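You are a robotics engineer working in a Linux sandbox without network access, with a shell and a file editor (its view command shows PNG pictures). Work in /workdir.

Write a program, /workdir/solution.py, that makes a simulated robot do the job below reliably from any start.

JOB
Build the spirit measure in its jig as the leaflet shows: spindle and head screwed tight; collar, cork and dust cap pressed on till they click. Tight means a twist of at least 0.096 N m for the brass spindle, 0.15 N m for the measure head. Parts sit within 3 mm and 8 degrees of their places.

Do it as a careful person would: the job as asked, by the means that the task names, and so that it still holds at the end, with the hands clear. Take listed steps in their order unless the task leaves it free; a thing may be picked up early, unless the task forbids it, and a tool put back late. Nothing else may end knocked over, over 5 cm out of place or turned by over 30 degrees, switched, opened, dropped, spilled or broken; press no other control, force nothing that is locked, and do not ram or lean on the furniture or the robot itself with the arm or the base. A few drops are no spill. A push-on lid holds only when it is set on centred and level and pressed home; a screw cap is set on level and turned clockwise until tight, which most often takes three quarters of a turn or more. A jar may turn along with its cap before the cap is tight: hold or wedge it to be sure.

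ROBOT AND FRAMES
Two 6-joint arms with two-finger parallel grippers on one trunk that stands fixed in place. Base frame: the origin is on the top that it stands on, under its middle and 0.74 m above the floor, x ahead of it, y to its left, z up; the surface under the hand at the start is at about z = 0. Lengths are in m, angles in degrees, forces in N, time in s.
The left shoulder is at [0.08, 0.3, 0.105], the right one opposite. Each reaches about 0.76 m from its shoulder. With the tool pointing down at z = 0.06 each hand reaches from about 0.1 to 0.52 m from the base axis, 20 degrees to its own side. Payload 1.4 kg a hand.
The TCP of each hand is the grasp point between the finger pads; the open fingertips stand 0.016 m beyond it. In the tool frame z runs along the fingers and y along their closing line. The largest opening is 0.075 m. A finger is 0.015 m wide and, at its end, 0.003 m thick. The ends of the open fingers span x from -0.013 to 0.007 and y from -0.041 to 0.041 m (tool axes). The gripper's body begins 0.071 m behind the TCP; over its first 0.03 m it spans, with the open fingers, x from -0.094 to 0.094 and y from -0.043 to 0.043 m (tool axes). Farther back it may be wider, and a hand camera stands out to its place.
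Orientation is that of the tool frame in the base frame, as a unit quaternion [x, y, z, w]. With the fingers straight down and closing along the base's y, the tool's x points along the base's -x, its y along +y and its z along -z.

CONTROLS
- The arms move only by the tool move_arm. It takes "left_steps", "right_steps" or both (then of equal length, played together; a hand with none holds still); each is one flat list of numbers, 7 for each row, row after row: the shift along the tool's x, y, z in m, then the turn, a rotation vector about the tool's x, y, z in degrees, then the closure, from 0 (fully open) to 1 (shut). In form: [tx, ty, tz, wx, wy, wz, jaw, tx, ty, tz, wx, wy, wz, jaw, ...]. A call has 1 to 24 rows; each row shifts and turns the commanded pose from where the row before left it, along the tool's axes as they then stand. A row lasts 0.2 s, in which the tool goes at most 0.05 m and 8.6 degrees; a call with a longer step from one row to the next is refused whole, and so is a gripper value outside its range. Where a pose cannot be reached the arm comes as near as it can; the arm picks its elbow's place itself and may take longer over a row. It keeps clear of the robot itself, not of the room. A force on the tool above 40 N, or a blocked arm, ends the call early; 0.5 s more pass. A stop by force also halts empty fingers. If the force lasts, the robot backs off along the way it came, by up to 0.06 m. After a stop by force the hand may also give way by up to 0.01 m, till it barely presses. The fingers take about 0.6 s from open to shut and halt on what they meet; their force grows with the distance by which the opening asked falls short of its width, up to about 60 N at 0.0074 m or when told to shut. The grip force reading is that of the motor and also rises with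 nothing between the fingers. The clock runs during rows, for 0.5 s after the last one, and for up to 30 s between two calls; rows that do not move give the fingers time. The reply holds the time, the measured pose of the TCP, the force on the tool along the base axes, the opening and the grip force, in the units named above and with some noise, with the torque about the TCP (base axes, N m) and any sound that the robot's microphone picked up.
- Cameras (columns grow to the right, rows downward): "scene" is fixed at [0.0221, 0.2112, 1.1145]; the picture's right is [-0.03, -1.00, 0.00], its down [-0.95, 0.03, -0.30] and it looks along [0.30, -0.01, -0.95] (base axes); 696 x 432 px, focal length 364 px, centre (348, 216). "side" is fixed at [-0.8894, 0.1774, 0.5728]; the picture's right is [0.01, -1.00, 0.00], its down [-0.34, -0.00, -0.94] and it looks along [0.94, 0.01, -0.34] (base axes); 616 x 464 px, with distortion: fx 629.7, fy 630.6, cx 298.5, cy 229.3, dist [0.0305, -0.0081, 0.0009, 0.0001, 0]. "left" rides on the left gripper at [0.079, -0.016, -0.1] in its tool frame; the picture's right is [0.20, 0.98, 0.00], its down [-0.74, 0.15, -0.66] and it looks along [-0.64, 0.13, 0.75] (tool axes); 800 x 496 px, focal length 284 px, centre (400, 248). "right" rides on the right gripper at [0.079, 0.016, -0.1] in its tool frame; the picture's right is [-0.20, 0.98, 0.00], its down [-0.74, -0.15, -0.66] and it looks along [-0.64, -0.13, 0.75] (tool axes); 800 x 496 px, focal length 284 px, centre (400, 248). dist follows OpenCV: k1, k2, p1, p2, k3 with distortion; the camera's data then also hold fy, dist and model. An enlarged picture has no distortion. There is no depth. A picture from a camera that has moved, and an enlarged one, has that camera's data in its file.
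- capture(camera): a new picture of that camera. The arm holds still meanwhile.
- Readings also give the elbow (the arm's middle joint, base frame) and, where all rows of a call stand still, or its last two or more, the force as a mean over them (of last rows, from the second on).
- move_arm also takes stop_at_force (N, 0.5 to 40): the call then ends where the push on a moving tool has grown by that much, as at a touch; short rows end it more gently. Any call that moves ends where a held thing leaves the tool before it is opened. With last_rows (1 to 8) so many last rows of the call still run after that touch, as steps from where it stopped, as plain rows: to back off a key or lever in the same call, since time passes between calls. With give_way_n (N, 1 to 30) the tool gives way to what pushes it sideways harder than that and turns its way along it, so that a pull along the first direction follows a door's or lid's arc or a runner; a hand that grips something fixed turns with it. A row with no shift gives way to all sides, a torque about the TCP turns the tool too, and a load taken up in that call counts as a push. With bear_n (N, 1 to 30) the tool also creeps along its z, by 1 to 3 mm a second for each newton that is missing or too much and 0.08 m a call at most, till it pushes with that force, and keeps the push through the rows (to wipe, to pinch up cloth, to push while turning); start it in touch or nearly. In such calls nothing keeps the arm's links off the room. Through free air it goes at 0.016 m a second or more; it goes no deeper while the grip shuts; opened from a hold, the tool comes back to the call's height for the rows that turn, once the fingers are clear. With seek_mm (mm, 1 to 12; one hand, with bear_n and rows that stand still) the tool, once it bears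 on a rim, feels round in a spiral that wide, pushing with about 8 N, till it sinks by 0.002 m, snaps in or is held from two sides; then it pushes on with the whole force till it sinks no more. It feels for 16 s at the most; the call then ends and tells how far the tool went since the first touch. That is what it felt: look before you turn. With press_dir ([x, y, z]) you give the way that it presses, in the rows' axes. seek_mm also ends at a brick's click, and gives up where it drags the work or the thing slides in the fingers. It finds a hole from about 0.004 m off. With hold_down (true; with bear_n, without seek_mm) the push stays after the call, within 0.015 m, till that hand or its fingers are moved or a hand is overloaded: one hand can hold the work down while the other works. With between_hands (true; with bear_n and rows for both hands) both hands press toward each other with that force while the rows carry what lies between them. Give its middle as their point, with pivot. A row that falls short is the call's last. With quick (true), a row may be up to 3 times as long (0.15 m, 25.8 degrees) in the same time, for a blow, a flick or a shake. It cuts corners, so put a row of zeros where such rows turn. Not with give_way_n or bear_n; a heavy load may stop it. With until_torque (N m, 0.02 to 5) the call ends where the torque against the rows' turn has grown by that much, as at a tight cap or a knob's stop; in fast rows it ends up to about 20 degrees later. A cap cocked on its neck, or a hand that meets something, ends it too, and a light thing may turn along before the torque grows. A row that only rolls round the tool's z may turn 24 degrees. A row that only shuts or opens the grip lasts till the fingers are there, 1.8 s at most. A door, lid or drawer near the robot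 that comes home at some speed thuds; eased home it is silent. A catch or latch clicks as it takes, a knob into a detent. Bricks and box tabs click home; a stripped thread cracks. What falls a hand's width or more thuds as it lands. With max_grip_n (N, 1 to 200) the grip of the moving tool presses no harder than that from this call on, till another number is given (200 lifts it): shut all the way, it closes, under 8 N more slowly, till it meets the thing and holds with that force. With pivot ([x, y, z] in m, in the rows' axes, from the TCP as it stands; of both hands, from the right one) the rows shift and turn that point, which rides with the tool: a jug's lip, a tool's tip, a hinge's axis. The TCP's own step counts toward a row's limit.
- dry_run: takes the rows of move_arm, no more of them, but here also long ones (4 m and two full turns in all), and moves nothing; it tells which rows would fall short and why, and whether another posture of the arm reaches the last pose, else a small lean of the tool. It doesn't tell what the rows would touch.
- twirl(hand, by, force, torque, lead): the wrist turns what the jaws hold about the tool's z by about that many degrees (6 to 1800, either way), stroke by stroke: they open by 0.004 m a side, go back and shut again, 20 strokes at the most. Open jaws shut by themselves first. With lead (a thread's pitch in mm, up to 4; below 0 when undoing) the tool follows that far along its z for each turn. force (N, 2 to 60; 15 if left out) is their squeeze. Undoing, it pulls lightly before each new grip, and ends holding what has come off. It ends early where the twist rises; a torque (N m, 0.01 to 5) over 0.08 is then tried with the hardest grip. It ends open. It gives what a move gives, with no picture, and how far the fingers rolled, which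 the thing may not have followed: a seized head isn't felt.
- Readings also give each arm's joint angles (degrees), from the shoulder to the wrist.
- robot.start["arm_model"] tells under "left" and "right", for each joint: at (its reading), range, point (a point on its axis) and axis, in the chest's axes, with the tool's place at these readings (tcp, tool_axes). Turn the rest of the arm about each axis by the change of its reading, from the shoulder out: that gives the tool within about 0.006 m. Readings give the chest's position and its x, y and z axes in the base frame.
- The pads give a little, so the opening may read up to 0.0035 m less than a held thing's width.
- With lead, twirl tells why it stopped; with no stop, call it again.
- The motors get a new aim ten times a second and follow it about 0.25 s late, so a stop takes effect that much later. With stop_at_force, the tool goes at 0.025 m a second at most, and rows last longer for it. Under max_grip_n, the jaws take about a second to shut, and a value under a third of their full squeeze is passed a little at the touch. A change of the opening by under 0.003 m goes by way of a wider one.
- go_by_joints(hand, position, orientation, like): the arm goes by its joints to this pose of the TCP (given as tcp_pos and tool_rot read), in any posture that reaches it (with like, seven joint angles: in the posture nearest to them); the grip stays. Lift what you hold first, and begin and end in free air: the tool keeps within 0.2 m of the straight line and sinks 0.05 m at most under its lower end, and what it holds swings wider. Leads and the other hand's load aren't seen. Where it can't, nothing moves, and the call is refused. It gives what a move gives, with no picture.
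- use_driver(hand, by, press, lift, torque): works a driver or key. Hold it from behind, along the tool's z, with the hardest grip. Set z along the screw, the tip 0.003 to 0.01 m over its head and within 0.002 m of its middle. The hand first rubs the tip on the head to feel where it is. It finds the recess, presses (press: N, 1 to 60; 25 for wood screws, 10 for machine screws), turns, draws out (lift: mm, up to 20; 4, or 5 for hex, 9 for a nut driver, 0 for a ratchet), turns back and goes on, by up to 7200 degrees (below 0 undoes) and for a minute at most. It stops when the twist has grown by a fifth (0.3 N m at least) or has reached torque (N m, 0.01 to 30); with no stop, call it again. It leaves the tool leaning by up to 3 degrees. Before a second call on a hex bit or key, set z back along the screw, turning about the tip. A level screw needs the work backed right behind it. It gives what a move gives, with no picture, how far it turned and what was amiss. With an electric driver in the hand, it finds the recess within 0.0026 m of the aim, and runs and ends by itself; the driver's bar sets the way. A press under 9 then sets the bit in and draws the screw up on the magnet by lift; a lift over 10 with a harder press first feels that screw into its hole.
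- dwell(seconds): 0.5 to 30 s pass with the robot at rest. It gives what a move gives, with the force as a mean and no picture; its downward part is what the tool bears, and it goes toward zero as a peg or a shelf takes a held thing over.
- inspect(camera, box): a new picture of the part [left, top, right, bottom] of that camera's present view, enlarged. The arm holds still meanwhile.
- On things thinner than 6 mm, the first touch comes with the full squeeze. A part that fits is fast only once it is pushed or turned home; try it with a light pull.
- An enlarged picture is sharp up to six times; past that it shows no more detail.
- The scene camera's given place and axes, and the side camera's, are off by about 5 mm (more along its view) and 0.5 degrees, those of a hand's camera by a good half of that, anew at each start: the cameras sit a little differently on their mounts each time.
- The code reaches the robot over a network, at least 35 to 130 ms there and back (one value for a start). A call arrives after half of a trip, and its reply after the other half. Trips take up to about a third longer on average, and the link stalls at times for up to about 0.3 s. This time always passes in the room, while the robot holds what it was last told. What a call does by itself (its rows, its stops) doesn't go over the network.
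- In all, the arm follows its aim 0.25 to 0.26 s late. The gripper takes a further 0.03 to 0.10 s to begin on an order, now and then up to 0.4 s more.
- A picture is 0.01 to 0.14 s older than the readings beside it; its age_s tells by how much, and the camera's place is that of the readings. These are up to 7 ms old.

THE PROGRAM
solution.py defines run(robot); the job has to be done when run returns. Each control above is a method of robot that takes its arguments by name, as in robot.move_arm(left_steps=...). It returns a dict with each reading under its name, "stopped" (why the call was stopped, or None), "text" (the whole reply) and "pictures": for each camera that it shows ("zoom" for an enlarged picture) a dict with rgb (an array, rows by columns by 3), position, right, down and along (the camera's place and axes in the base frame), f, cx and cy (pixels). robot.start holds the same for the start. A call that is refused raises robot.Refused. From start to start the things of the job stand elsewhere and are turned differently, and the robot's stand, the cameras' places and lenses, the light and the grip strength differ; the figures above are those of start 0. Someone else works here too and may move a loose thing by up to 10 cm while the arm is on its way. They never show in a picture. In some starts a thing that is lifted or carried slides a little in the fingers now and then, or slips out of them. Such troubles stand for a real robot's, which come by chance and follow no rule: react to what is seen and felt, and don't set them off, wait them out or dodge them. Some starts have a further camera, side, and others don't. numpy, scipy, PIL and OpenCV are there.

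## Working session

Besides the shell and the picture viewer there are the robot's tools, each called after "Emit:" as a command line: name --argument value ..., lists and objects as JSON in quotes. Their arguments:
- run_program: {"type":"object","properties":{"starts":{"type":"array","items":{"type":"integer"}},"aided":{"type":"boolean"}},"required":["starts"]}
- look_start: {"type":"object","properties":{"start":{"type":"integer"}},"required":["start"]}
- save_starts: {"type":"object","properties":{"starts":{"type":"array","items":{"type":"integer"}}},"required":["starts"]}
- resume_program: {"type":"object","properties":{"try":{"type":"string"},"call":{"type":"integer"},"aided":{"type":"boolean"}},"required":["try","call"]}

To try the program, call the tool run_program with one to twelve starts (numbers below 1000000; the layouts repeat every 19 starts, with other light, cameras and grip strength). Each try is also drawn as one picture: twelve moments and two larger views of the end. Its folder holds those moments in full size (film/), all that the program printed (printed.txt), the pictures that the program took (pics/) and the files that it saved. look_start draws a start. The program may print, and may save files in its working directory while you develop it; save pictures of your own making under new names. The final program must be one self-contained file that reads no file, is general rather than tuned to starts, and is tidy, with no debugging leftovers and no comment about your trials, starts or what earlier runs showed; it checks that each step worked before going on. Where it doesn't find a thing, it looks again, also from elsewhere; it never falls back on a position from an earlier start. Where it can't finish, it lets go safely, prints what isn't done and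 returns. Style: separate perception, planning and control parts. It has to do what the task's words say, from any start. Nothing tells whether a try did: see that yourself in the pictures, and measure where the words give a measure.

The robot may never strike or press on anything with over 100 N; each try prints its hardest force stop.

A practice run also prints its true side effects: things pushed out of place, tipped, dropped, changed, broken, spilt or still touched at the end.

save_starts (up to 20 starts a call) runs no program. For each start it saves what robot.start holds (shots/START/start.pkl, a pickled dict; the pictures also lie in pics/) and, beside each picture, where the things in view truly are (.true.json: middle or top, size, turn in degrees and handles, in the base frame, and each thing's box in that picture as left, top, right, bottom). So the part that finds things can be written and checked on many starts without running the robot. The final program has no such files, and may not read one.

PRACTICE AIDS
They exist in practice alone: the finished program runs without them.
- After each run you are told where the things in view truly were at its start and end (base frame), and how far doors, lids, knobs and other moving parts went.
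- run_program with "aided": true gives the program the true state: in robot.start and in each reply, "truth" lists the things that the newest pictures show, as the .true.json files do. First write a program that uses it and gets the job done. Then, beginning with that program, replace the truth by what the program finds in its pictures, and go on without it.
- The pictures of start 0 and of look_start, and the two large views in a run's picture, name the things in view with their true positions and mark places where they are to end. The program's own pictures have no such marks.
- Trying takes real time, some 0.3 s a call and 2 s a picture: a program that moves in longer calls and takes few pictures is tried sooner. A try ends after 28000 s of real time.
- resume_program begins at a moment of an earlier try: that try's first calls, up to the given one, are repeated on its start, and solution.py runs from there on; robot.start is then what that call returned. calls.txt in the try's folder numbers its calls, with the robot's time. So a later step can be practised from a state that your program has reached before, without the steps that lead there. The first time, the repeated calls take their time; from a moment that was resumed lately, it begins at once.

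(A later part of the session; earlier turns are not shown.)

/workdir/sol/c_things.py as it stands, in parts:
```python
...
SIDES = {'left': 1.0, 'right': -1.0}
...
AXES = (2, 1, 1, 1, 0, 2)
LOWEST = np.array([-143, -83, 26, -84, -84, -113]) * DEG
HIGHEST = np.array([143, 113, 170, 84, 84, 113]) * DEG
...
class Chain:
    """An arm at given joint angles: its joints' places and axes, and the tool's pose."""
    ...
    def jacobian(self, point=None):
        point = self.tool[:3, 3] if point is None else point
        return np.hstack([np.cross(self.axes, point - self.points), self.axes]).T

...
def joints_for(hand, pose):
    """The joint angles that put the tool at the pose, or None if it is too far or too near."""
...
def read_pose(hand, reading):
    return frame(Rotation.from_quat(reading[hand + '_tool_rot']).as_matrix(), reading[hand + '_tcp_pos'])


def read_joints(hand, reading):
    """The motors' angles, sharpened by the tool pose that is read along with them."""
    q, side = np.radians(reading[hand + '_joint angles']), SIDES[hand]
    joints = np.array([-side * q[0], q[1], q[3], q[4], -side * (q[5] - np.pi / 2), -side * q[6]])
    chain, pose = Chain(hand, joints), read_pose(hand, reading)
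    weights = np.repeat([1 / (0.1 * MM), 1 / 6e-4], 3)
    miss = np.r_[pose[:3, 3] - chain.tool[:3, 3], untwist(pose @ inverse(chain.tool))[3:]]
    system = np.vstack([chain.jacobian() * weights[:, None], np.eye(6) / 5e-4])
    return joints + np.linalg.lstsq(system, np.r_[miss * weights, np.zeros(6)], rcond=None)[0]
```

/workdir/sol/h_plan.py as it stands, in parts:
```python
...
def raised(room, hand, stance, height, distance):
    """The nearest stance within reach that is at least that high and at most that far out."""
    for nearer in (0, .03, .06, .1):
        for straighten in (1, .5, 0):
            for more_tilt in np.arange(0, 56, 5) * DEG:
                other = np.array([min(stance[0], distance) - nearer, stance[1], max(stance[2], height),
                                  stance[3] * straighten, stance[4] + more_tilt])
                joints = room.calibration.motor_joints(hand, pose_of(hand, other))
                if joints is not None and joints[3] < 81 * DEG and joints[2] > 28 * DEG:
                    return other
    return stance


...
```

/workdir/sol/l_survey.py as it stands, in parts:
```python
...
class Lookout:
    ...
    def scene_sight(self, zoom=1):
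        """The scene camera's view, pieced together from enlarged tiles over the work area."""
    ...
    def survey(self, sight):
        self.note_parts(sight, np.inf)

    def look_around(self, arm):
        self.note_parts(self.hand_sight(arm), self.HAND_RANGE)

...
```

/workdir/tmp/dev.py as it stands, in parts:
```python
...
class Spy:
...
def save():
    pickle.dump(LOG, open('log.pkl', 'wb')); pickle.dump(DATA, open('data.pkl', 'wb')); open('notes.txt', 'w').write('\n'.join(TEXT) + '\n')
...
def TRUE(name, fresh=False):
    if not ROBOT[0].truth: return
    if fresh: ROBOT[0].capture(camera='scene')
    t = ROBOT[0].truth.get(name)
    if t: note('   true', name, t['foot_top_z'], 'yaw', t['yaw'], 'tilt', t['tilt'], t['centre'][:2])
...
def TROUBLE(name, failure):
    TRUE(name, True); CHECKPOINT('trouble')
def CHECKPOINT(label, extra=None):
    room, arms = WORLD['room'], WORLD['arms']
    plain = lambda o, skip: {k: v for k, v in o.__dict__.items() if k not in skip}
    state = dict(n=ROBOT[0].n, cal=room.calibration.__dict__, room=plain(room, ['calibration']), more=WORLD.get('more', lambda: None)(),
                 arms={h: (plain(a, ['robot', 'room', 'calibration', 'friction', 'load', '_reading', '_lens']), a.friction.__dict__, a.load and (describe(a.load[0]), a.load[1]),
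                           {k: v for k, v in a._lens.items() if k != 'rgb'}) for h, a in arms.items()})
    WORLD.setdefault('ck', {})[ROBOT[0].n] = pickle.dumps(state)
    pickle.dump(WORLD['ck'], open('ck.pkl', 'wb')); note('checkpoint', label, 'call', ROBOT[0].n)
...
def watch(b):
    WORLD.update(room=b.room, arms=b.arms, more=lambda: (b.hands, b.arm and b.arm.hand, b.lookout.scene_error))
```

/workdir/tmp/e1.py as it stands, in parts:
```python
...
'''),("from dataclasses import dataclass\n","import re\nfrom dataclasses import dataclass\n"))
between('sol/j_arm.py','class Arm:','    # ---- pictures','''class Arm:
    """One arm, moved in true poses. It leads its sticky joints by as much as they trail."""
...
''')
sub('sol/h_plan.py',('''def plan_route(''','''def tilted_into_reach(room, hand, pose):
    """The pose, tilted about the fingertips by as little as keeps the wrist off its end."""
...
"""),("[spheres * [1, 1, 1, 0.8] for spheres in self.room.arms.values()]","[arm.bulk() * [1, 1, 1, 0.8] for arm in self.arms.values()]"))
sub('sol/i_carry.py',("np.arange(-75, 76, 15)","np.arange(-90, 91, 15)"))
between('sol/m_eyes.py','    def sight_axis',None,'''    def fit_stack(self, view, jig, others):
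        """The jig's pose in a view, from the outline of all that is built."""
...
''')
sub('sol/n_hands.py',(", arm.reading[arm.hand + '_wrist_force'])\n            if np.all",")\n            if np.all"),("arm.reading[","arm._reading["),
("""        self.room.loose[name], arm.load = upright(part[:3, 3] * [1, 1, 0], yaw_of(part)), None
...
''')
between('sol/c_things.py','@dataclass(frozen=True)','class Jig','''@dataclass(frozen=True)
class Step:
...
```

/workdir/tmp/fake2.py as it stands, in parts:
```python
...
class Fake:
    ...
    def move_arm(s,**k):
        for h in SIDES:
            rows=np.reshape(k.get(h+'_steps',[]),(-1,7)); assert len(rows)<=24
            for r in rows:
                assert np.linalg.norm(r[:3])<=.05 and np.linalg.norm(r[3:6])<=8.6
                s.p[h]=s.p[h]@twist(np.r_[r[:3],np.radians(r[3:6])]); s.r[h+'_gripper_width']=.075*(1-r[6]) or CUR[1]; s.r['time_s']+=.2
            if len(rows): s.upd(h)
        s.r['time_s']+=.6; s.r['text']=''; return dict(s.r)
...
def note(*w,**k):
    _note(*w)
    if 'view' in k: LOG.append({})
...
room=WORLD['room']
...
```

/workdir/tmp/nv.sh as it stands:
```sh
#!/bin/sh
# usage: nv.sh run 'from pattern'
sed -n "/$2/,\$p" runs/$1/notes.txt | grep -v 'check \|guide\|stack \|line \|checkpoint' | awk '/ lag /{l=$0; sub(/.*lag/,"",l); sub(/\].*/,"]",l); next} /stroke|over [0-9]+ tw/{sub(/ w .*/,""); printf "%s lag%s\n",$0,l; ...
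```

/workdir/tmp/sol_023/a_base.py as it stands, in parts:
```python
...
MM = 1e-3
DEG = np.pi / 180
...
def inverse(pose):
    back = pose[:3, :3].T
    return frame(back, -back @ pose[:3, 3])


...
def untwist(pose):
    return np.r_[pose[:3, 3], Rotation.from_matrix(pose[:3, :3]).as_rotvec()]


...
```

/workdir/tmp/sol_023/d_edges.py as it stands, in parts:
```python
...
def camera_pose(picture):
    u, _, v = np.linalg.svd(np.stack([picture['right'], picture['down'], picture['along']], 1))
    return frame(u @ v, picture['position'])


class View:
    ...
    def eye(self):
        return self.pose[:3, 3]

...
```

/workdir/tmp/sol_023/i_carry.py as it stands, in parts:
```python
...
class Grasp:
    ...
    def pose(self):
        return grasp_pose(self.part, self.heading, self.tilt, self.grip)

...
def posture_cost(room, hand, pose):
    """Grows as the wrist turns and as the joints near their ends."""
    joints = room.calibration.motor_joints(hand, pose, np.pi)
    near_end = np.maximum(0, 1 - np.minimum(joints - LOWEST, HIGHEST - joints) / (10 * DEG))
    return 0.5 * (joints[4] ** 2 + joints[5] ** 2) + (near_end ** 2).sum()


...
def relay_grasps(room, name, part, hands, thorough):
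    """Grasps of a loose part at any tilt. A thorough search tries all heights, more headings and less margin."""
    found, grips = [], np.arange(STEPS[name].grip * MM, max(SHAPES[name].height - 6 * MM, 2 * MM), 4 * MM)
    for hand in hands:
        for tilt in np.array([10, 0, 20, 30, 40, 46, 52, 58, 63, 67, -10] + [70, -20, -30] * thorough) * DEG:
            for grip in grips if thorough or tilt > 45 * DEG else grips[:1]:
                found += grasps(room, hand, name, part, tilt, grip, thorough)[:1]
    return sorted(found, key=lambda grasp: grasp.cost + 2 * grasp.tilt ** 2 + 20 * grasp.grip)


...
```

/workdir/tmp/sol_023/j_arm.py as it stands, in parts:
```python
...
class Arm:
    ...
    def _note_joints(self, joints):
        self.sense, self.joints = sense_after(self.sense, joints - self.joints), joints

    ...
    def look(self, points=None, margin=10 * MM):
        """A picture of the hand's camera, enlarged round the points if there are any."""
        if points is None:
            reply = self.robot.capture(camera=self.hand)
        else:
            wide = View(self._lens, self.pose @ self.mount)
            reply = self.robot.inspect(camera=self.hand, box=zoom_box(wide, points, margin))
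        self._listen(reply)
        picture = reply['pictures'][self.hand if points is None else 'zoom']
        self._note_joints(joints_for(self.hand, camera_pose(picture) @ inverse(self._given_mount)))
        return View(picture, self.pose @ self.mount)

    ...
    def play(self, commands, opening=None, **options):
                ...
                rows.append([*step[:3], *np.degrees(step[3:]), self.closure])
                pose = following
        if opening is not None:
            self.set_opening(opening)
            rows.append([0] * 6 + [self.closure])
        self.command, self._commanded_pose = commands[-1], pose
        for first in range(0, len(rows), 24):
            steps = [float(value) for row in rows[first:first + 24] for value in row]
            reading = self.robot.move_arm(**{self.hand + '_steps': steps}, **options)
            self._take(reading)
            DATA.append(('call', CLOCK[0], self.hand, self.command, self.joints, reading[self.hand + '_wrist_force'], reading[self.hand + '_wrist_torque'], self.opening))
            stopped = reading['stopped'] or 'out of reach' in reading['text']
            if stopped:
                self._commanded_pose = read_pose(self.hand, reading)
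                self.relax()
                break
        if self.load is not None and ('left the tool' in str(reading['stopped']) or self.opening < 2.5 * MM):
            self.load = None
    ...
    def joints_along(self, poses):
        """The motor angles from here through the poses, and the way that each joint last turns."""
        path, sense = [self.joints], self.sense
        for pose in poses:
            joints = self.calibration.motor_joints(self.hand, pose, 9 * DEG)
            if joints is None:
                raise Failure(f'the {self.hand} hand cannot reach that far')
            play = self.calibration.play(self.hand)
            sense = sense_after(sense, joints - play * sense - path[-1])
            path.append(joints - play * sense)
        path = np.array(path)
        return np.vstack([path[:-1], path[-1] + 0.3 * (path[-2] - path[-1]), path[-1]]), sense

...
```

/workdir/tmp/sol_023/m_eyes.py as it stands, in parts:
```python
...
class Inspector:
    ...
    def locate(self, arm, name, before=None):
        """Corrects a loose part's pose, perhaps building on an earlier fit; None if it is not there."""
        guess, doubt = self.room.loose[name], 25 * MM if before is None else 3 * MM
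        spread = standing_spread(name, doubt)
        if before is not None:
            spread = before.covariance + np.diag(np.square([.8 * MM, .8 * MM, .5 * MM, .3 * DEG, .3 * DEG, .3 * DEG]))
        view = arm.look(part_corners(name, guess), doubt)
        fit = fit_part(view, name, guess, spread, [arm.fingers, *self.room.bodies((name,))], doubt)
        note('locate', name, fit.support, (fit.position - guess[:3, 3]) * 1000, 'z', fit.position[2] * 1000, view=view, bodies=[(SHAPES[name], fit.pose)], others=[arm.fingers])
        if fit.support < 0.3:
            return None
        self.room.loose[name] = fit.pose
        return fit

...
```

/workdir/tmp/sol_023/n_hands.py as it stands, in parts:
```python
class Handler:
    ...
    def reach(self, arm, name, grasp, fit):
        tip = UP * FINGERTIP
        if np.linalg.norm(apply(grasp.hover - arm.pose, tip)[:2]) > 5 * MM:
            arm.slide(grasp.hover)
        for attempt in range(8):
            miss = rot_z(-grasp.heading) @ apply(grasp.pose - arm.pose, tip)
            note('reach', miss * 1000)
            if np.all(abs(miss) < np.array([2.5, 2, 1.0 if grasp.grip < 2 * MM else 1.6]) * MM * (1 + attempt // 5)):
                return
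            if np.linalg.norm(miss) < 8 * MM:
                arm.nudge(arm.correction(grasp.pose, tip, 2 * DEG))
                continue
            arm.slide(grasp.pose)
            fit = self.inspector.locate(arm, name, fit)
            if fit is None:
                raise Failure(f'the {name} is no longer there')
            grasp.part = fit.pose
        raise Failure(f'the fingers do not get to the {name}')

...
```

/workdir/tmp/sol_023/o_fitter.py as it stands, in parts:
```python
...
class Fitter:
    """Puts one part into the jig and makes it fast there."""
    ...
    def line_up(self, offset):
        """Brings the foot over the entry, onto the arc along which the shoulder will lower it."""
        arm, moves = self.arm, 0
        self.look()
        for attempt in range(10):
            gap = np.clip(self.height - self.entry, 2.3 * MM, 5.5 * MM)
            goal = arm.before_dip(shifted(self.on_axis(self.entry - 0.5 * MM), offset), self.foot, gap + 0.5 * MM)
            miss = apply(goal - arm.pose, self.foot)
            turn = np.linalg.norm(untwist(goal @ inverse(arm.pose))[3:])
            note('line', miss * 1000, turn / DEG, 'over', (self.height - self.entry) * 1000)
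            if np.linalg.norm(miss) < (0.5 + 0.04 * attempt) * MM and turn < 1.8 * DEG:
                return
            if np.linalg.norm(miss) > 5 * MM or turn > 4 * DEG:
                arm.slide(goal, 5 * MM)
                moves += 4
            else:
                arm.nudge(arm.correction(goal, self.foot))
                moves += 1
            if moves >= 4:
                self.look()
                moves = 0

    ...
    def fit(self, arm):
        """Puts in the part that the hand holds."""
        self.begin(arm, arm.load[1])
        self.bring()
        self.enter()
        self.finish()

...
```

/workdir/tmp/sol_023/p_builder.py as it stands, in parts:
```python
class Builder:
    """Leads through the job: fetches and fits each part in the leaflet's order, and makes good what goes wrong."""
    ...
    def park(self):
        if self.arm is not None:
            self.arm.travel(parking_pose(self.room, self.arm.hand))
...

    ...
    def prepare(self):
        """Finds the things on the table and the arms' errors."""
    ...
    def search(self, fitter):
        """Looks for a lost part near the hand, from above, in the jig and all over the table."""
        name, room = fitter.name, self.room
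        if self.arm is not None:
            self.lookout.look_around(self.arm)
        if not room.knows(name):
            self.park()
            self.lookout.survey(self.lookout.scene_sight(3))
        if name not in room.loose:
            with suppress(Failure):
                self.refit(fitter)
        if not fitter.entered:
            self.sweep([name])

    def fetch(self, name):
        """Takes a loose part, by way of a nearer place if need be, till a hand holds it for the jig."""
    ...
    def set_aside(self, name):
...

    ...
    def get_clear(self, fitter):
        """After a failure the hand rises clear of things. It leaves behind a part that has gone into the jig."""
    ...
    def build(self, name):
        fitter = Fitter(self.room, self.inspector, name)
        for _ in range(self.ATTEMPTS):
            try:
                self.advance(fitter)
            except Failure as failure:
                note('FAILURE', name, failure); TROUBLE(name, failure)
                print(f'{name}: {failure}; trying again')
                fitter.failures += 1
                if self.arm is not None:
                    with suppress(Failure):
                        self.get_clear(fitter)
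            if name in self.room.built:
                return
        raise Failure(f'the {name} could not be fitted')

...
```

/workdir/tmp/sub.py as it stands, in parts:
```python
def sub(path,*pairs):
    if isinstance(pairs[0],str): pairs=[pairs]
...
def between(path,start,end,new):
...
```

View /workdir/tmp/a.png

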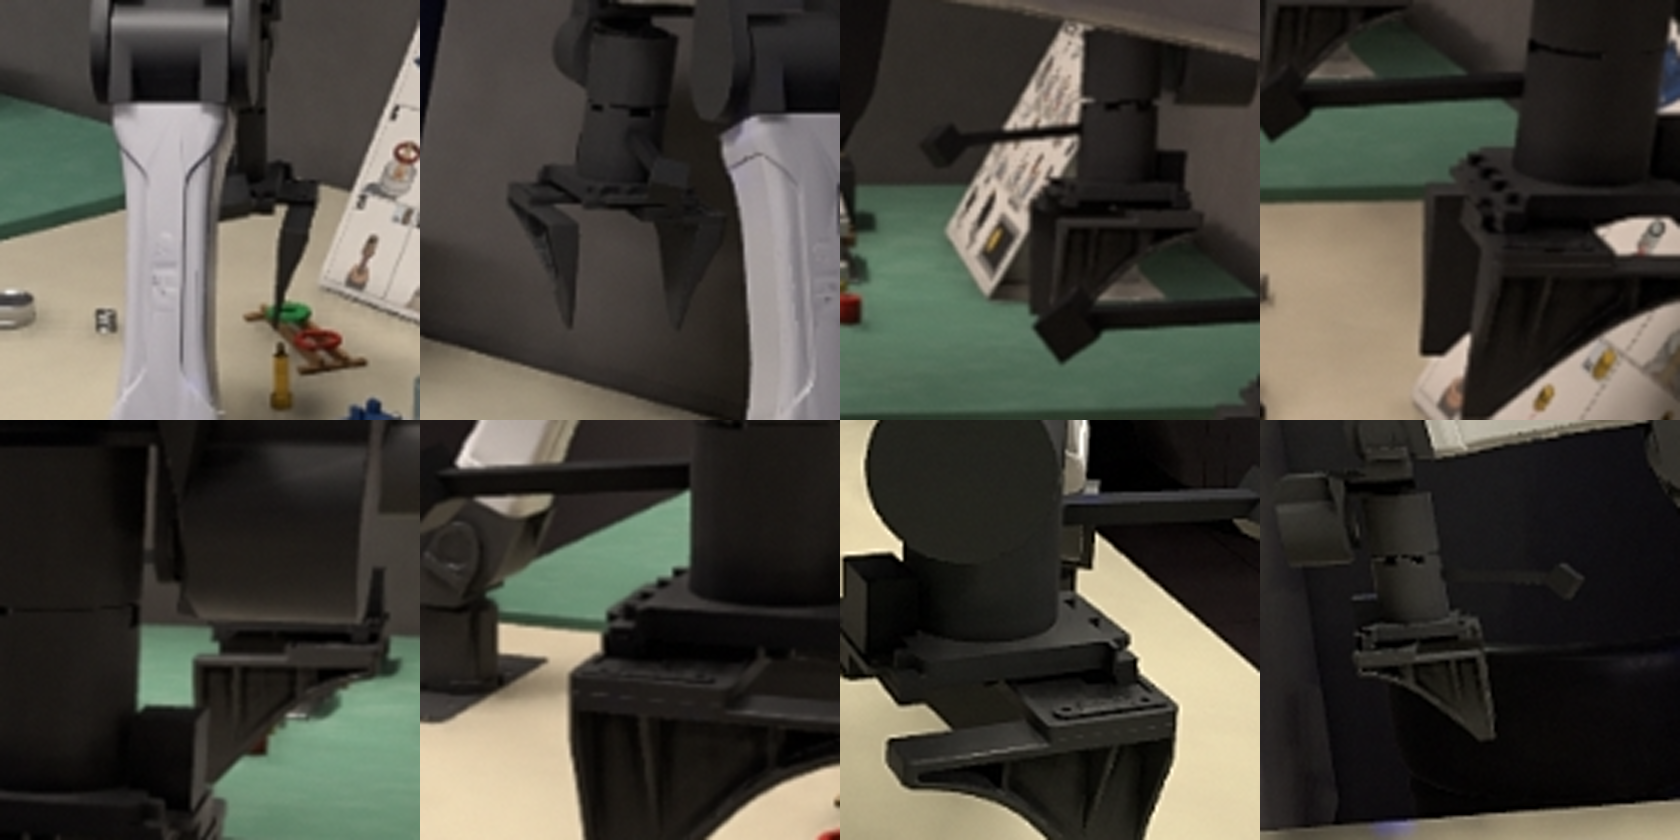

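```bash
cd /workdir && cat > tmp/edit.py <<'E'
exec(open('/workdir/tmp/sub.py').read())
f='sol/c_things.py'
between(f,'def read_joints(',None,'''def joints_near(hand, joints, pose, doubt):
    """Joint angles that are known within a doubt, sharpened by the tool's pose."""
    chain, weights = Chain(hand, joints), np.repeat([1 / (0.1 * MM), 1 / 6e-4], 3)
    miss = np.r_[pose[:3, 3] - chain.tool[:3, 3], untwist(pose @ inverse(chain.tool))[3:]]
    system = np.vstack([chain.jacobian() * weights[:, None], np.eye(6) / doubt])
    return joints + np.linalg.lstsq(system, np.r_[miss * weights, np.zeros(6)], rcond=None)[0]


def read_joints(hand, reading):
    q, side = np.radians(reading[hand + '_joint angles']), SIDES[hand]
    joints = np.array([-side * q[0], q[1], q[3], q[4], -side * (q[5] - np.pi / 2), -side * q[6]])
    return joints_near(hand, joints, read_pose(hand, reading), 0.03 * DEG)
''')
sub(f,'LOWEST = np.array([-143, -83, 26,','LOWEST = np.array([-143, -83, 22,')
f='sol/j_arm.py'
sub(f,'''        self._note_joints(joints_for(self.hand, camera_pose(picture) @ inverse(self._given_mount)))
''','''        tool = camera_pose(picture) @ inverse(self._given_mount)
        self._note_joints(joints_near(self.hand, self.joints, tool, 0.3 * DEG))
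''')
sub(f,'''            path.append(joints - play * sense)
''','''            joints = joints - play * sense
            rows = int(abs(joints - path[-1])[1:3].max() / (6 * DEG)) + 1
            path += list(np.linspace(path[-1], joints, rows + 1)[1:])
''')
sub(f,'''            reading = self.robot.move_arm(**{self.hand + '_steps': steps}, **options)
''','''            reading = self.robot.move_arm(**{self.hand + '_steps': steps}, **options)
''')
f='sol/h_plan.py'
sub(f,'joints[3] < 81 * DEG and joints[2] > 28 * DEG','joints[3] < 81 * DEG and joints[2] > 34 * DEG')
f='sol/i_carry.py'
sub(f,'''    """Grows as the wrist turns and as the joints near their ends."""''','''    """Grows as the wrist turns, as the joints near their ends and as the elbow straightens."""''')
sub(f,'''    return 0.5 * (joints[4] ** 2 + joints[5] ** 2) + (near_end ** 2).sum()
''','''    straight = max(0, 2 - joints[2] / (28 * DEG))
    return 0.5 * (joints[4] ** 2 + joints[5] ** 2) + (near_end ** 2).sum() + 2 * straight ** 2
''')
sub(f,'[70, -20, -30] * thorough','[70, 72, -20, -30] * thorough')
f='sol/m_eyes.py'
sub(f,'''        if fit.support < 0.3:
            return None
        self.room.loose[name] = fit.pose
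''','''        if fit.support < 0.3:
            return before if fit.support > 0.1 else None
        self.room.loose[name] = fit.pose
''')
f='sol/n_hands.py'
sub(f,'''        for attempt in range(8):
''','''        for attempt in range(10):
''')
sub(f,'''* MM * (1 + attempt // 5)):''','''* MM * max(1, attempt / 4)):''')
f='sol/p_builder.py'
sub(f,'''        except Failure as failure:
            print(f'Stopping: {failure}.')
''','''        except Exception as trouble:
            import traceback; note(traceback.format_exc())
            print(f'Stopping: {trouble}.')
''')
sub(f,'''            with suppress(Failure):
                self.set_aside(next(''','''            with suppress(Exception):
                self.set_aside(next(''')
sub(f,'''            with suppress(Failure):
                self.park()
''','''            with suppress(Exception):
                self.park()
''')
E
python tmp/edit.py; cat > tmp/run_f.py <<'E'

def run(robot):
    robot = Spy(robot)
    try:
        b = Builder(robot); watch(b); b.prepare()
        for name in ('measure head', 'copper collar'):
            note('=====', name); CHECKPOINT(name)
            for _ in range(3):
                try:
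                    b.fetch(name); TRUE(name, True); b.set_aside(name); TRUE(name, True); break
                except Failure as e:
                    note('FAILURE', e); TROUBLE(name, e); b.get_clear(Fitter(b.room, b.inspector, name))
                    if name not in b.room.loose: b.lookout.look_around(b.arm)
                    if name not in b.room.loose: b.park(); b.lookout.survey(b.lookout.scene_sight(3))
        b.park()
    finally:
        save()
E
./mk.sh tmp/run_f.py && (python tmp/stress.py 15 16 x; python tmp/stress.py 34 35 x; python tmp/stress.py 0 1 x; cat tmp/fake2.py | head -60)
```

```text
15 15 12s ['head r67', 'cork d30', 'cap d36']
34 15 11s ['spindle d27', 'head r67', 'cork d30', 'cap d36']
0 0 11s ['housing r52', 'seal d28']
# stand-in robot with stubbed vision, for catching programming errors in planning and control
exec(open('solution.py').read())
import sys,os
N=int(sys.argv[1]); LAY=pickle.load(open('/workdir/tmp/layouts.pkl','rb'))[N%19]
class Fake:
    class Refused(Exception): pass
    def __init__(s,n):
        s.start=pickle.load(open(f'/workdir/shots/{n}/start.pkl','rb')); s.start['truth']=list(LAY.values()); s.r=dict(s.start); s.p={h:read_pose(h,s.r) for h in SIDES}
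        s.m={h:inverse(s.p[h])@camera_pose(s.r['pictures'][h]) for h in SIDES}; s.r['stopped']=None
    def upd(s,h):
        q=np.degrees(joints_for(h,s.p[h])); g=SIDES[h]
        s.r.update({h+'_tcp_pos':s.p[h][:3,3],h+'_tool_rot':Rotation.from_matrix(s.p[h][:3,:3]).as_quat(),h+'_joint angles':[-g*q[0],q[1],0,q[2],q[3],90-g*q[4],-g*q[5]]})
    def move_arm(s,**k):
        for h in SIDES:
            rows=np.reshape(k.get(h+'_steps',[]),(-1,7)); assert len(rows)<=24
            for r in rows:
                assert np.linalg.norm(r[:3])<=.05 and np.linalg.norm(r[3:6])<=8.6
                s.p[h]=s.p[h]@twist(np.r_[r[:3],np.radians(r[3:6])]); s.r[h+'_gripper_width']=.075*(1-r[6]) or CUR[1]; s.r['time_s']+=.2
            if len(rows): s.upd(h)
        s.r['time_s']+=.6; s.r['text']=''; return dict(s.r)
    def go_by_joints(s,hand,position,orientation,like):
        s.p[hand]=frame(Rotation.from_quat(orientation).as_matrix(),position); s.upd(hand); s.r['time_s']+=.8; s.r['text']=''; return dict(s.r)
    def capture(s,camera):
        p=dict(s.start['pictures'][camera])
        if camera in SIDES: C=s.p[camera]@s.m[camera]; p.update(position=C[:3,3],right=C[:3,0],down=C[:3,1],along=C[:3,2])
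        return dict(pictures={camera:p},text='')
    def inspect(s,camera,box):
        p=s.capture(camera)['pictures'][camera]; H,W=p['rgb'].shape[:2]; k=W/(box[2]-box[0])
        p.update(rgb=cv2.resize(p['rgb'][box[1]:box[3],box[0]:box[2]],(W,H)),f=p['f']*k,cx=(p['cx']-box[0])*k,cy=(p['cy']-box[1])*k)
        return dict(pictures={'zoom':p},text='')
CUR=[None,0]
_take=Handler.take
def take(self,arm,name,grasp,fit): CUR[:]=name,grasp.width; return _take(self,arm,name,grasp,fit)
Handler.take=take
def fit_outline(view,shape,guess,spread,*a,**k): return Fit(guess, spread.copy() if np.ndim(spread)==2 else np.diag(np.square(spread)), .9, 100)
def fit_jig(view,guess,others,doubt): return Fit(guess,np.eye(6)*1e-6,.9,100)
_note=note
def note(*w,**k):
    _note(*w)
    if 'view' in k: LOG.append({})
_roam=Route.roam
def roam(self,m):
    t=time.time(); w=_roam(self,m); print('roam',m,w and len(w),'%.1f s'%(time.time()-t),CUR); return w
Route.roam=roam
_screw=Fitter.screw; FIT=[None]
def screw(self): FIT[0]=self; return _screw(self)
Fitter.screw=screw
_turn=Arm.turn
def turn(self,*a,**k):
    _turn(self,*a,**k); f=FIT[0]; return max(0,f.thread.turned-f.step.turns*2*np.pi)*1.2
Arm.turn=turn
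_sink=Fitter.sink
def sink(self): _sink(self); return True
Fitter.sink=sink
class Seen:
    def __init__(s,p): s.pose,s.merit=p,1
def truth_pose(t): return upright(np.array(t['centre']) - UP * SHAPES[t['name']].height / 2, t['yaw'] * DEG)
def loose_parts(self,sight,reach):
    room=self.room; t=LAY['seal rest']; room.rest=upright(np.array(t['centre']) * [1, 1, 0], t['yaw'] * DEG)
    return {n:Seen(truth_pose(LAY[n])) for n in STEPS if n not in room.loose and n not in room.built}
```

Emit:
run_program --starts '[15,34,53,72]' --aided true

```text
start 15: the program ran to its end; ended at 408 s after 235 calls; force stops 0; side effects: none; picture: runs/024_start15/film.png
truly, at the start (base frame, m): push bar middle [0.443, -0.086, 0.025], turned 146.0 degrees; return spring middle [0.357, -0.087, 0.009], turned -10.0 degrees; chrome housing middle [0.03, 0.145, 0.011], turned 26.0 degrees; red seal middle [0.213, -0.031, 0.015], turned 3.0 degrees; sight tube middle [0.428, 0.115, 0.017], turned 63.0 degrees; green seal middle [0.139, -0.036, 0.015], turned 3.0 degrees; brass spindle middle [0.361, -0.138, 0.027], turned -177.0 degrees; measure head middle [0.78, -0.159, 0.031], turned -75.0 degrees; copper collar middle [0.67, -0.024, 0.006], turned 163.0 degrees; tapered cork middle [0.342, 0.095, 0.014], turned 19.0 degrees; dust cap middle [0.654, 0.107, 0.007], turned -53.0 degrees; leaflet middle [0.542, 0.308, 0.133], turned -12.0 degrees; seal rest middle [0.176, -0.033, 0.006], turned 3.0 degrees
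truly, at the end (base frame, m): push bar middle [0.443, -0.086, 0.025], turned 146.0 degrees; return spring middle [0.357, -0.087, 0.009], turned -10.0 degrees; chrome housing middle [0.03, 0.145, 0.011], turned 26.0 degrees; red seal middle [0.213, -0.031, 0.015], turned 3.0 degrees; sight tube middle [0.428, 0.115, 0.017], turned 63.0 degrees; green seal middle [0.139, -0.036, 0.015], turned 3.0 degrees; brass spindle middle [0.361, -0.138, 0.027], turned -177.0 degrees; measure head middle [0.238, 0.076, 0.031], turned -50.0 degrees; copper collar middle [0.67, -0.024, 0.006], turned 163.0 degrees; tapered cork middle [0.342, 0.095, 0.014], turned 19.0 degrees; dust cap middle [0.654, 0.107, 0.007], turned -53.0 degrees; seal rest middle [0.176, -0.033, 0.006], turned 3.0 degrees; leaflet middle [0.542, 0.308, 0.133], turned -12.0 degrees

start 34: the program ran to its end; ended at 404 s after 234 calls; force stops 0; side effects: none; picture: runs/024_start34/film.png
truly, at the start (base frame, m): push bar middle [0.443, -0.086, 0.025], turned 146.0 degrees; return spring middle [0.357, -0.087, 0.009], turned -10.0 degrees; chrome housing middle [0.03, 0.145, 0.011], turned 26.0 degrees; red seal middle [0.213, -0.031, 0.015], turned 3.0 degrees; sight tube middle [0.428, 0.115, 0.017], turned 63.0 degrees; green seal middle [0.139, -0.036, 0.015], turned 3.0 degrees; brass spindle middle [0.361, -0.138, 0.027], turned -177.0 degrees; measure head middle [0.78, -0.159, 0.031], turned -75.0 degrees; copper collar middle [0.67, -0.024, 0.006], turned 163.0 degrees; tapered cork middle [0.342, 0.095, 0.014], turned 19.0 degrees; dust cap middle [0.654, 0.107, 0.007], turned -53.0 degrees; leaflet middle [0.542, 0.308, 0.133], turned -12.0 degrees; seal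 rest middle [0.176, -0.033, 0.006], turned 3.0 degrees
truly, at the end (base frame, m): push bar middle [0.443, -0.086, 0.025], turned 146.0 degrees; return spring middle [0.357, -0.087, 0.009], turned -10.0 degrees; chrome housing middle [0.03, 0.145, 0.011], turned 26.0 degrees; red seal middle [0.213, -0.031, 0.015], turned 3.0 degrees; sight tube middle [0.428, 0.115, 0.017], turned 63.0 degrees; green seal middle [0.139, -0.036, 0.015], turned 3.0 degrees; brass spindle middle [0.361, -0.138, 0.027], turned -177.0 degrees; measure head middle [0.24, 0.077, 0.031], turned -50.0 degrees; copper collar middle [0.67, -0.024, 0.006], turned 163.0 degrees; tapered cork middle [0.342, 0.095, 0.014], turned 19.0 degrees; dust cap middle [0.654, 0.107, 0.007], turned -53.0 degrees; seal rest middle [0.176, -0.033, 0.006], turned 3.0 degrees; leaflet middle [0.542, 0.308, 0.133], turned -12.0 degrees

start 53: the program ran to its end; ended at 487 s after 270 calls; force stops 0; side effects: none; picture: runs/024_start53/film.png
truly, at the start (base frame, m): push bar middle [0.443, -0.086, 0.025], turned 146.0 degrees; return spring middle [0.357, -0.087, 0.009], turned -10.0 degrees; chrome housing middle [0.03, 0.145, 0.011], turned 26.0 degrees; red seal middle [0.213, -0.031, 0.015], turned 3.0 degrees; sight tube middle [0.428, 0.115, 0.017], turned 63.0 degrees; green seal middle [0.139, -0.036, 0.015], turned 3.0 degrees; brass spindle middle [0.361, -0.138, 0.027], turned -177.0 degrees; measure head middle [0.78, -0.159, 0.031], turned -75.0 degrees; copper collar middle [0.67, -0.024, 0.006], turned 163.0 degrees; tapered cork middle [0.342, 0.095, 0.014], turned 19.0 degrees; dust cap middle [0.654, 0.107, 0.007], turned -53.0 degrees; leaflet middle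 [0.542, 0.308, 0.133], turned -12.0 degrees; seal rest middle [0.176, -0.033, 0.006], turned 3.0 degrees
truly, at the end (base frame, m): push bar middle [0.443, -0.086, 0.025], turned 146.0 degrees; return spring middle [0.357, -0.087, 0.009], turned -10.0 degrees; chrome housing middle [0.03, 0.145, 0.011], turned 26.0 degrees; red seal middle [0.213, -0.031, 0.015], turned 3.0 degrees; sight tube middle [0.428, 0.115, 0.017], turned 63.0 degrees; green seal middle [0.139, -0.036, 0.015], turned 3.0 degrees; brass spindle middle [0.361, -0.138, 0.027], turned -177.0 degrees; measure head middle [0.239, 0.077, 0.031], turned -50.0 degrees; copper collar middle [0.67, -0.024, 0.006], turned 163.0 degrees; tapered cork middle [0.342, 0.095, 0.014], turned 19.0 degrees; dust cap middle [0.654, 0.107, 0.007], turned -53.0 degrees; seal rest middle [0.176, -0.033, 0.006], turned 3.0 degrees; leaflet middle [0.542, 0.308, 0.133], turned -12.0 degrees

start 72: the program ran to its end; ended at 425 s after 240 calls; force stops 0; side effects: none; picture: runs/024_start72/film.png
truly, at the start (base frame, m): push bar middle [0.443, -0.086, 0.025], turned 146.0 degrees; return spring middle [0.357, -0.087, 0.009], turned -10.0 degrees; chrome housing middle [0.03, 0.145, 0.011], turned 26.0 degrees; red seal middle [0.213, -0.031, 0.015], turned 3.0 degrees; sight tube middle [0.428, 0.115, 0.017], turned 63.0 degrees; green seal middle [0.139, -0.036, 0.015], turned 3.0 degrees; brass spindle middle [0.361, -0.138, 0.027], turned -177.0 degrees; measure head middle [0.78, -0.159, 0.031], turned -75.0 degrees; copper collar middle [0.67, -0.024, 0.006], turned 163.0 degrees; tapered cork middle [0.342, 0.095, 0.014], turned 19.0 degrees; dust cap middle [0.654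, 0.107, 0.007], turned -53.0 degrees; leaflet middle [0.542, 0.308, 0.133], turned -12.0 degrees; seal rest middle [0.176, -0.033, 0.006], turned 3.0 degrees
truly, at the end (base frame, m): push bar middle [0.443, -0.086, 0.025], turned 146.0 degrees; return spring middle [0.357, -0.087, 0.009], turned -10.0 degrees; chrome housing middle [0.03, 0.145, 0.011], turned 26.0 degrees; red seal middle [0.213, -0.031, 0.015], turned 3.0 degrees; sight tube middle [0.428, 0.115, 0.017], turned 63.0 degrees; green seal middle [0.139, -0.036, 0.015], turned 3.0 degrees; brass spindle middle [0.361, -0.138, 0.027], turned -177.0 degrees; measure head middle [0.24, 0.075, 0.031], turned -51.0 degrees; copper collar middle [0.67, -0.024, 0.006], turned 163.0 degrees; tapered cork middle [0.342, 0.095, 0.014], turned 19.0 degrees; dust cap middle [0.654, 0.107, 0.007], turned -53.0 degrees; seal rest middle [0.176, -0.033, 0.006], turned 3.0 degrees; leaflet middle [0.542, 0.308, 0.133], turned -12.0 degrees
```

```bash
cd /workdir; tmp/nv.sh 024_start15 '===== measure' | cut -c1-140 | head -110; for s in 34 53 72; do grep -E 'grasp|FAILURE|shut' runs/024_start$s/notes.txt | cut -c1-100 | head -24; echo; done
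```

```text
  129 ===== measure head
  129 grasp right 72.00 11.00 relay
[23]   154 seen:  
[24]   154 locate measure head 0.82 [-0.5  -2.93  0.34] z 0.15
[25]   154 locate measure head 0.92 [ 0.26  0.02 -0.11] z 0.04
  158 reach [ 25.44   1.26 -37.8 ]
[26]   160 locate measure head 0.69 [-0.19  4.72  0.59] z 0.63
  160 reach [ -1.08   5.25 -15.25]
[27]   162 locate measure head 0.55 [ 0.06 -3.05  0.2 ] z 0.83
  162 reach [-1.46 -3.3   4.25]
  164 reach [-0.47  0.31 -6.81]
  165 reach [-0.39  0.4  -1.69]
  166 reach [-0.11 -0.42 -1.29]
  169 shut measure head 9.00 21.10
[28]   171 held measure head 0.65 [57.58 -0.1  34.52] [-2.83 -0.1   0.64] [-53.85   0.34]
  189 lower 2.27 0.77
  191 lower 0.77 0.53
  194 grasp left 24.00 -38.22 
[29]   208 seen: spring 0.43/3, spindle 0.66/2, red 0.44/3, tube 0.15/2, head 0.51/2, cork 0.52/2 
[30]   208 locate measure head 0.71 [-0.38  0.21  0.6 ] z 0.22
[31]   208 locate measure head 0.63 [-0.18  0.14  0.3 ] z 0.52
  208 reach [  2.18   3.8  -75.27]
[32]   214 locate measure head 0.58 [-1.24 -0.65  0.33] z 0.85
  214 reach [ 0.06 -1.81  0.64]
  217 shut measure head 43.00 15.90
[33]   219 held measure head 0.70 [ 4.46  0.03 20.37] [-0.36  0.03  0.47] [-21.5   -0.28]
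  219    true measure head [0.076, 0.138] yaw -36.00 tilt 0 [0.271, 0.137]
  227 lower 4.14 1.56
  228 lower 1.56 0.75
  232    true measure head [0.0, 0.062] yaw -50.00 tilt 0 [0.238, 0.076]
  232 ===== copper collar
  232 grasp right 46.00 24.31 relay
[34]   249 seen: collar 0.45/2, cap 0.82/2 
[35]   249 locate copper collar 0.79 [-0.51 -2.19 -0.23] z -0.14
[36]   249 locate copper collar 0.80 [-0.05 -0.01  0.1 ] z -0.04
  249 grasp right 46.00 24.16 relay
[37]   258 seen: collar 0.43/3, cap 0.79/2 
[38]   258 locate copper collar 0.79 [-1.12  2.22 -0.05] z -0.08
[39]   258 locate copper collar 0.82 [-0.04 -0.01 -0.01] z -0.09
  258 grasp right 46.00 24.37 relay
[40]   267 seen: collar 0.44/2, cap 0.81/1 
[41]   267 locate copper collar 0.78 [ 0.63 -1.52  0.1 ] z 0.01
[42]   267 locate copper collar 0.82 [ 0.01 -0.03  0.02] z 0.03
  267 grasp right 46.00 24.23 relay
[43]   276 seen: collar 0.45/1, cap 0.81/1 
[44]   276 locate copper collar 0.78 [-0.04 -0.17 -0.2 ] z -0.17
[45]   276 locate copper collar 0.82 [-0.06 -0.02  0.04] z -0.13
  276 grasp right 46.00 24.22 relay
[46]   284 seen: collar 0.45/1, cap 0.82/2 
[47]   284 locate copper collar 0.81 [ 0.52 -0.64  0.04] z -0.09
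[48]   284 locate copper collar 0.79 [-0.15 -0.03  0.07] z -0.02
  284 grasp right 46.00 24.15 relay
[49]   293 seen: collar 0.45/2, cap 0.82/1 
[50]   293 locate copper collar 0.79 [-0.18  1.07  0.16] z 0.14
[51]   293 locate copper collar 0.80 [-0.08 -0.03  0.12] z 0.26
  293 FAILURE the copper collar cannot be taken
  293    true copper collar [0.0, 0.012] yaw 163.00 tilt 0 [0.67, -0.024]
  298 grasp right 46.00 24.24 relay
[52]   304 seen: collar 0.48/1, cap 0.80/1 
[53]   304 locate copper collar 0.79 [-0.1  -0.64 -0.37] z -0.11
[54]   304 locate copper collar 0.83 [-0.04 -0.02  0.03] z -0.08
  304 grasp right 46.00 24.20 relay
[55]   313 seen: collar 0.44/1, cap 0.79/1 
[56]   313 locate copper collar 0.80 [ 0.1   0.05 -0.05] z -0.14
[57]   313 locate copper collar 0.82 [-0.07 -0.03  0.05] z -0.09
  313 grasp right 46.00 24.20 relay
[58]   322 seen: collar 0.46/1, cap 0.81/2 
[59]   322 locate copper collar 0.78 [ 0.25 -0.02 -0.09] z -0.17
[60]   322 locate copper collar 0.81 [-0.09 -0.04  0.02] z -0.15
  322 grasp right 46.00 24.19 relay
[61]   331 seen: collar 0.46/1, cap 0.81/2 
[62]   331 locate copper collar 0.78 [ 0.   -0.13  0.02] z -0.13
[63]   331 locate copper collar 0.81 [-0.02 -0.02  0.01] z -0.12
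  331 grasp right 46.00 24.17 relay
[64]   339 seen: collar 0.44/1, cap 0.82/2 
[65]   339 locate copper collar 0.79 [0.31 0.01 0.12] z -0.00
[66]   339 locate copper collar 0.82 [-0.06 -0.01  0.02] z 0.02
  339 grasp right 46.00 24.17 relay
[67]   347 seen: collar 0.43/1, cap 0.80/2 
[68]   347 locate copper collar 0.80 [-0.11  0.35 -0.06] z -0.05
[69]   347 locate copper collar 0.82 [-0.02 -0.01  0.05] z 0.01
  347 FAILURE the copper collar cannot be taken
  347    true copper collar [0.0, 0.012] yaw 163.00 tilt 0 [0.67, -0.024]
  350 grasp right 46.00 24.20 relay
[70]   356 seen: collar 0.46/1, cap 0.80/1 
[71]   356 locate copper collar 0.80 [-0.09  0.02 -0.1 ] z -0.09
[72]   356 locate copper collar 0.84 [-0.05 -0.   -0.  ] z -0.10
  356 grasp right 46.00 24.20 relay
[73]   364 seen: collar 0.45/1, cap 0.79/1 
[74]   364 locate copper collar 0.81 [-0.2  -0.03 -0.04] z -0.13
[75]   364 locate copper collar 0.83 [0.02 0.02 0.07] z -0.07
  364 grasp right 46.00 24.21 relay
[76]   372 seen: collar 0.43/1, cap 0.79/1 
[77]   372 locate copper collar 0.79 [ 0.15  0.15 -0.  ] z -0.07
[78]   372 locate copper collar 0.81 [-0.05 -0.05  0.15] z 0.08
  372 grasp right 46.00 24.21 relay
[79]   380 seen: collar 0.46/1, cap 0.80/1 
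[80]   380 locate copper collar 0.80 [ 0.14 -0.03 -0.18] z -0.10
[81]   380 locate copper collar 0.81 [-0.08 -0.03  0.  ] z -0.10
  380 grasp right 46.00 24.20 relay
[82]   387 seen: collar 0.47/1, cap 0.80/1 
[83]   387 locate copper collar 0.80 [-0.12  0.27 -0.18] z -0.28
[84]   387 locate copper collar 0.81 [ 0.02 -0.03  0.13] z -0.15
  387 grasp right 46.00 24.23 relay
[85]   395 seen: collar 0.43/1, cap 0.80/1 
[86]   395 locate copper collar 0.80 [ 0.2   0.08 -0.08] z -0.23
[87]   395 locate copper collar 0.82 [-0.05 -0.01  0.  ] z -0.23
  395 FAILURE the copper collar cannot be taken
  395    true copper collar [0.0, 0.012] yaw 163.00 tilt 0 [0.67, -0.024]
  126 grasp right 72.00 11.20 relay
  163 shut measure head 8.80 39.00
  188 grasp left 24.00 -38.22 
  212 shut measure head 43.30 15.90
  228 grasp right 46.00 24.41 relay
  245 grasp right 46.00 24.12 relay
  254 grasp right 46.00 24.32 relay
  263 grasp right 46.00 24.11 relay
  272 grasp right 46.00 24.24 relay
  281 grasp right 46.00 24.25 relay
  290 FAILURE the copper collar cannot be taken
  293 grasp right 46.00 24.16 relay
  300 grasp right 46.00 24.27 relay
  309 grasp right 46.00 24.26 relay
  318 grasp right 46.00 24.13 relay
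  326 grasp right 46.00 24.12 relay
  334 grasp right 46.00 24.19 relay
  342 FAILURE the copper collar cannot be taken
  346 grasp right 46.00 24.17 relay
  352 grasp right 46.00 24.17 relay
  360 grasp right 46.00 24.13 relay
  368 grasp right 46.00 24.12 relay
  376 grasp right 46.00 24.06 relay
  383 grasp right 46.00 24.11 relay

  118 grasp right 72.00 10.94 relay
  151 FAILURE the measure head is no longer there
  169 grasp right 72.00 10.94 relay
  196 grasp right 72.00 10.86 relay
  218 grasp right 70.00 11.10 relay
  257 shut measure head 8.30 39.20
  278 grasp left 24.00 -38.65 
  302 shut measure head 42.80 16.40
  318 grasp right 46.00 24.27 relay
  335 grasp right 46.00 24.21 relay
  343 grasp right 46.00 24.42 relay
  351 grasp right 46.00 24.39 relay
  359 grasp right 46.00 24.38 relay
  366 grasp right 46.00 24.39 relay
  374 FAILURE the copper collar cannot be taken
  378 grasp right 46.00 24.37 relay
  383 grasp right 46.00 24.44 relay
  391 grasp right 46.00 24.48 relay
  399 grasp right 46.00 24.41 relay
  407 grasp right 46.00 24.41 relay
  415 grasp right 46.00 24.36 relay
  424 FAILURE the copper collar cannot be taken
  427 grasp right 46.00 24.36 relay
  434 grasp right 46.00 24.41 relay

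  129 grasp right 70.00 11.19 relay
  155 grasp right 72.00 10.70 relay
  186 shut measure head 8.80 26.60
  207 grasp left 24.00 -38.63 
  230 shut measure head 43.20 16.50
  246 grasp right 46.00 24.41 relay
  263 grasp right 46.00 24.10 relay
  272 grasp right 46.00 24.44 relay
  281 grasp right 46.00 24.18 relay
  291 grasp right 46.00 24.29 relay
  300 grasp right 46.00 24.31 relay
  309 FAILURE the copper collar cannot be taken
  313 grasp right 46.00 24.32 relay
  320 grasp right 46.00 24.31 relay
  329 grasp right 46.00 24.31 relay
  337 grasp right 46.00 24.37 relay
  346 grasp right 46.00 24.34 relay
  354 grasp right 46.00 24.33 relay
  362 FAILURE the copper collar cannot be taken
  365 grasp right 46.00 24.34 relay
  371 grasp right 46.00 24.33 relay
  379 grasp right 46.00 24.35 relay
  387 grasp right 46.00 24.33 relay
  394 grasp right 46.00 24.34 relay
```

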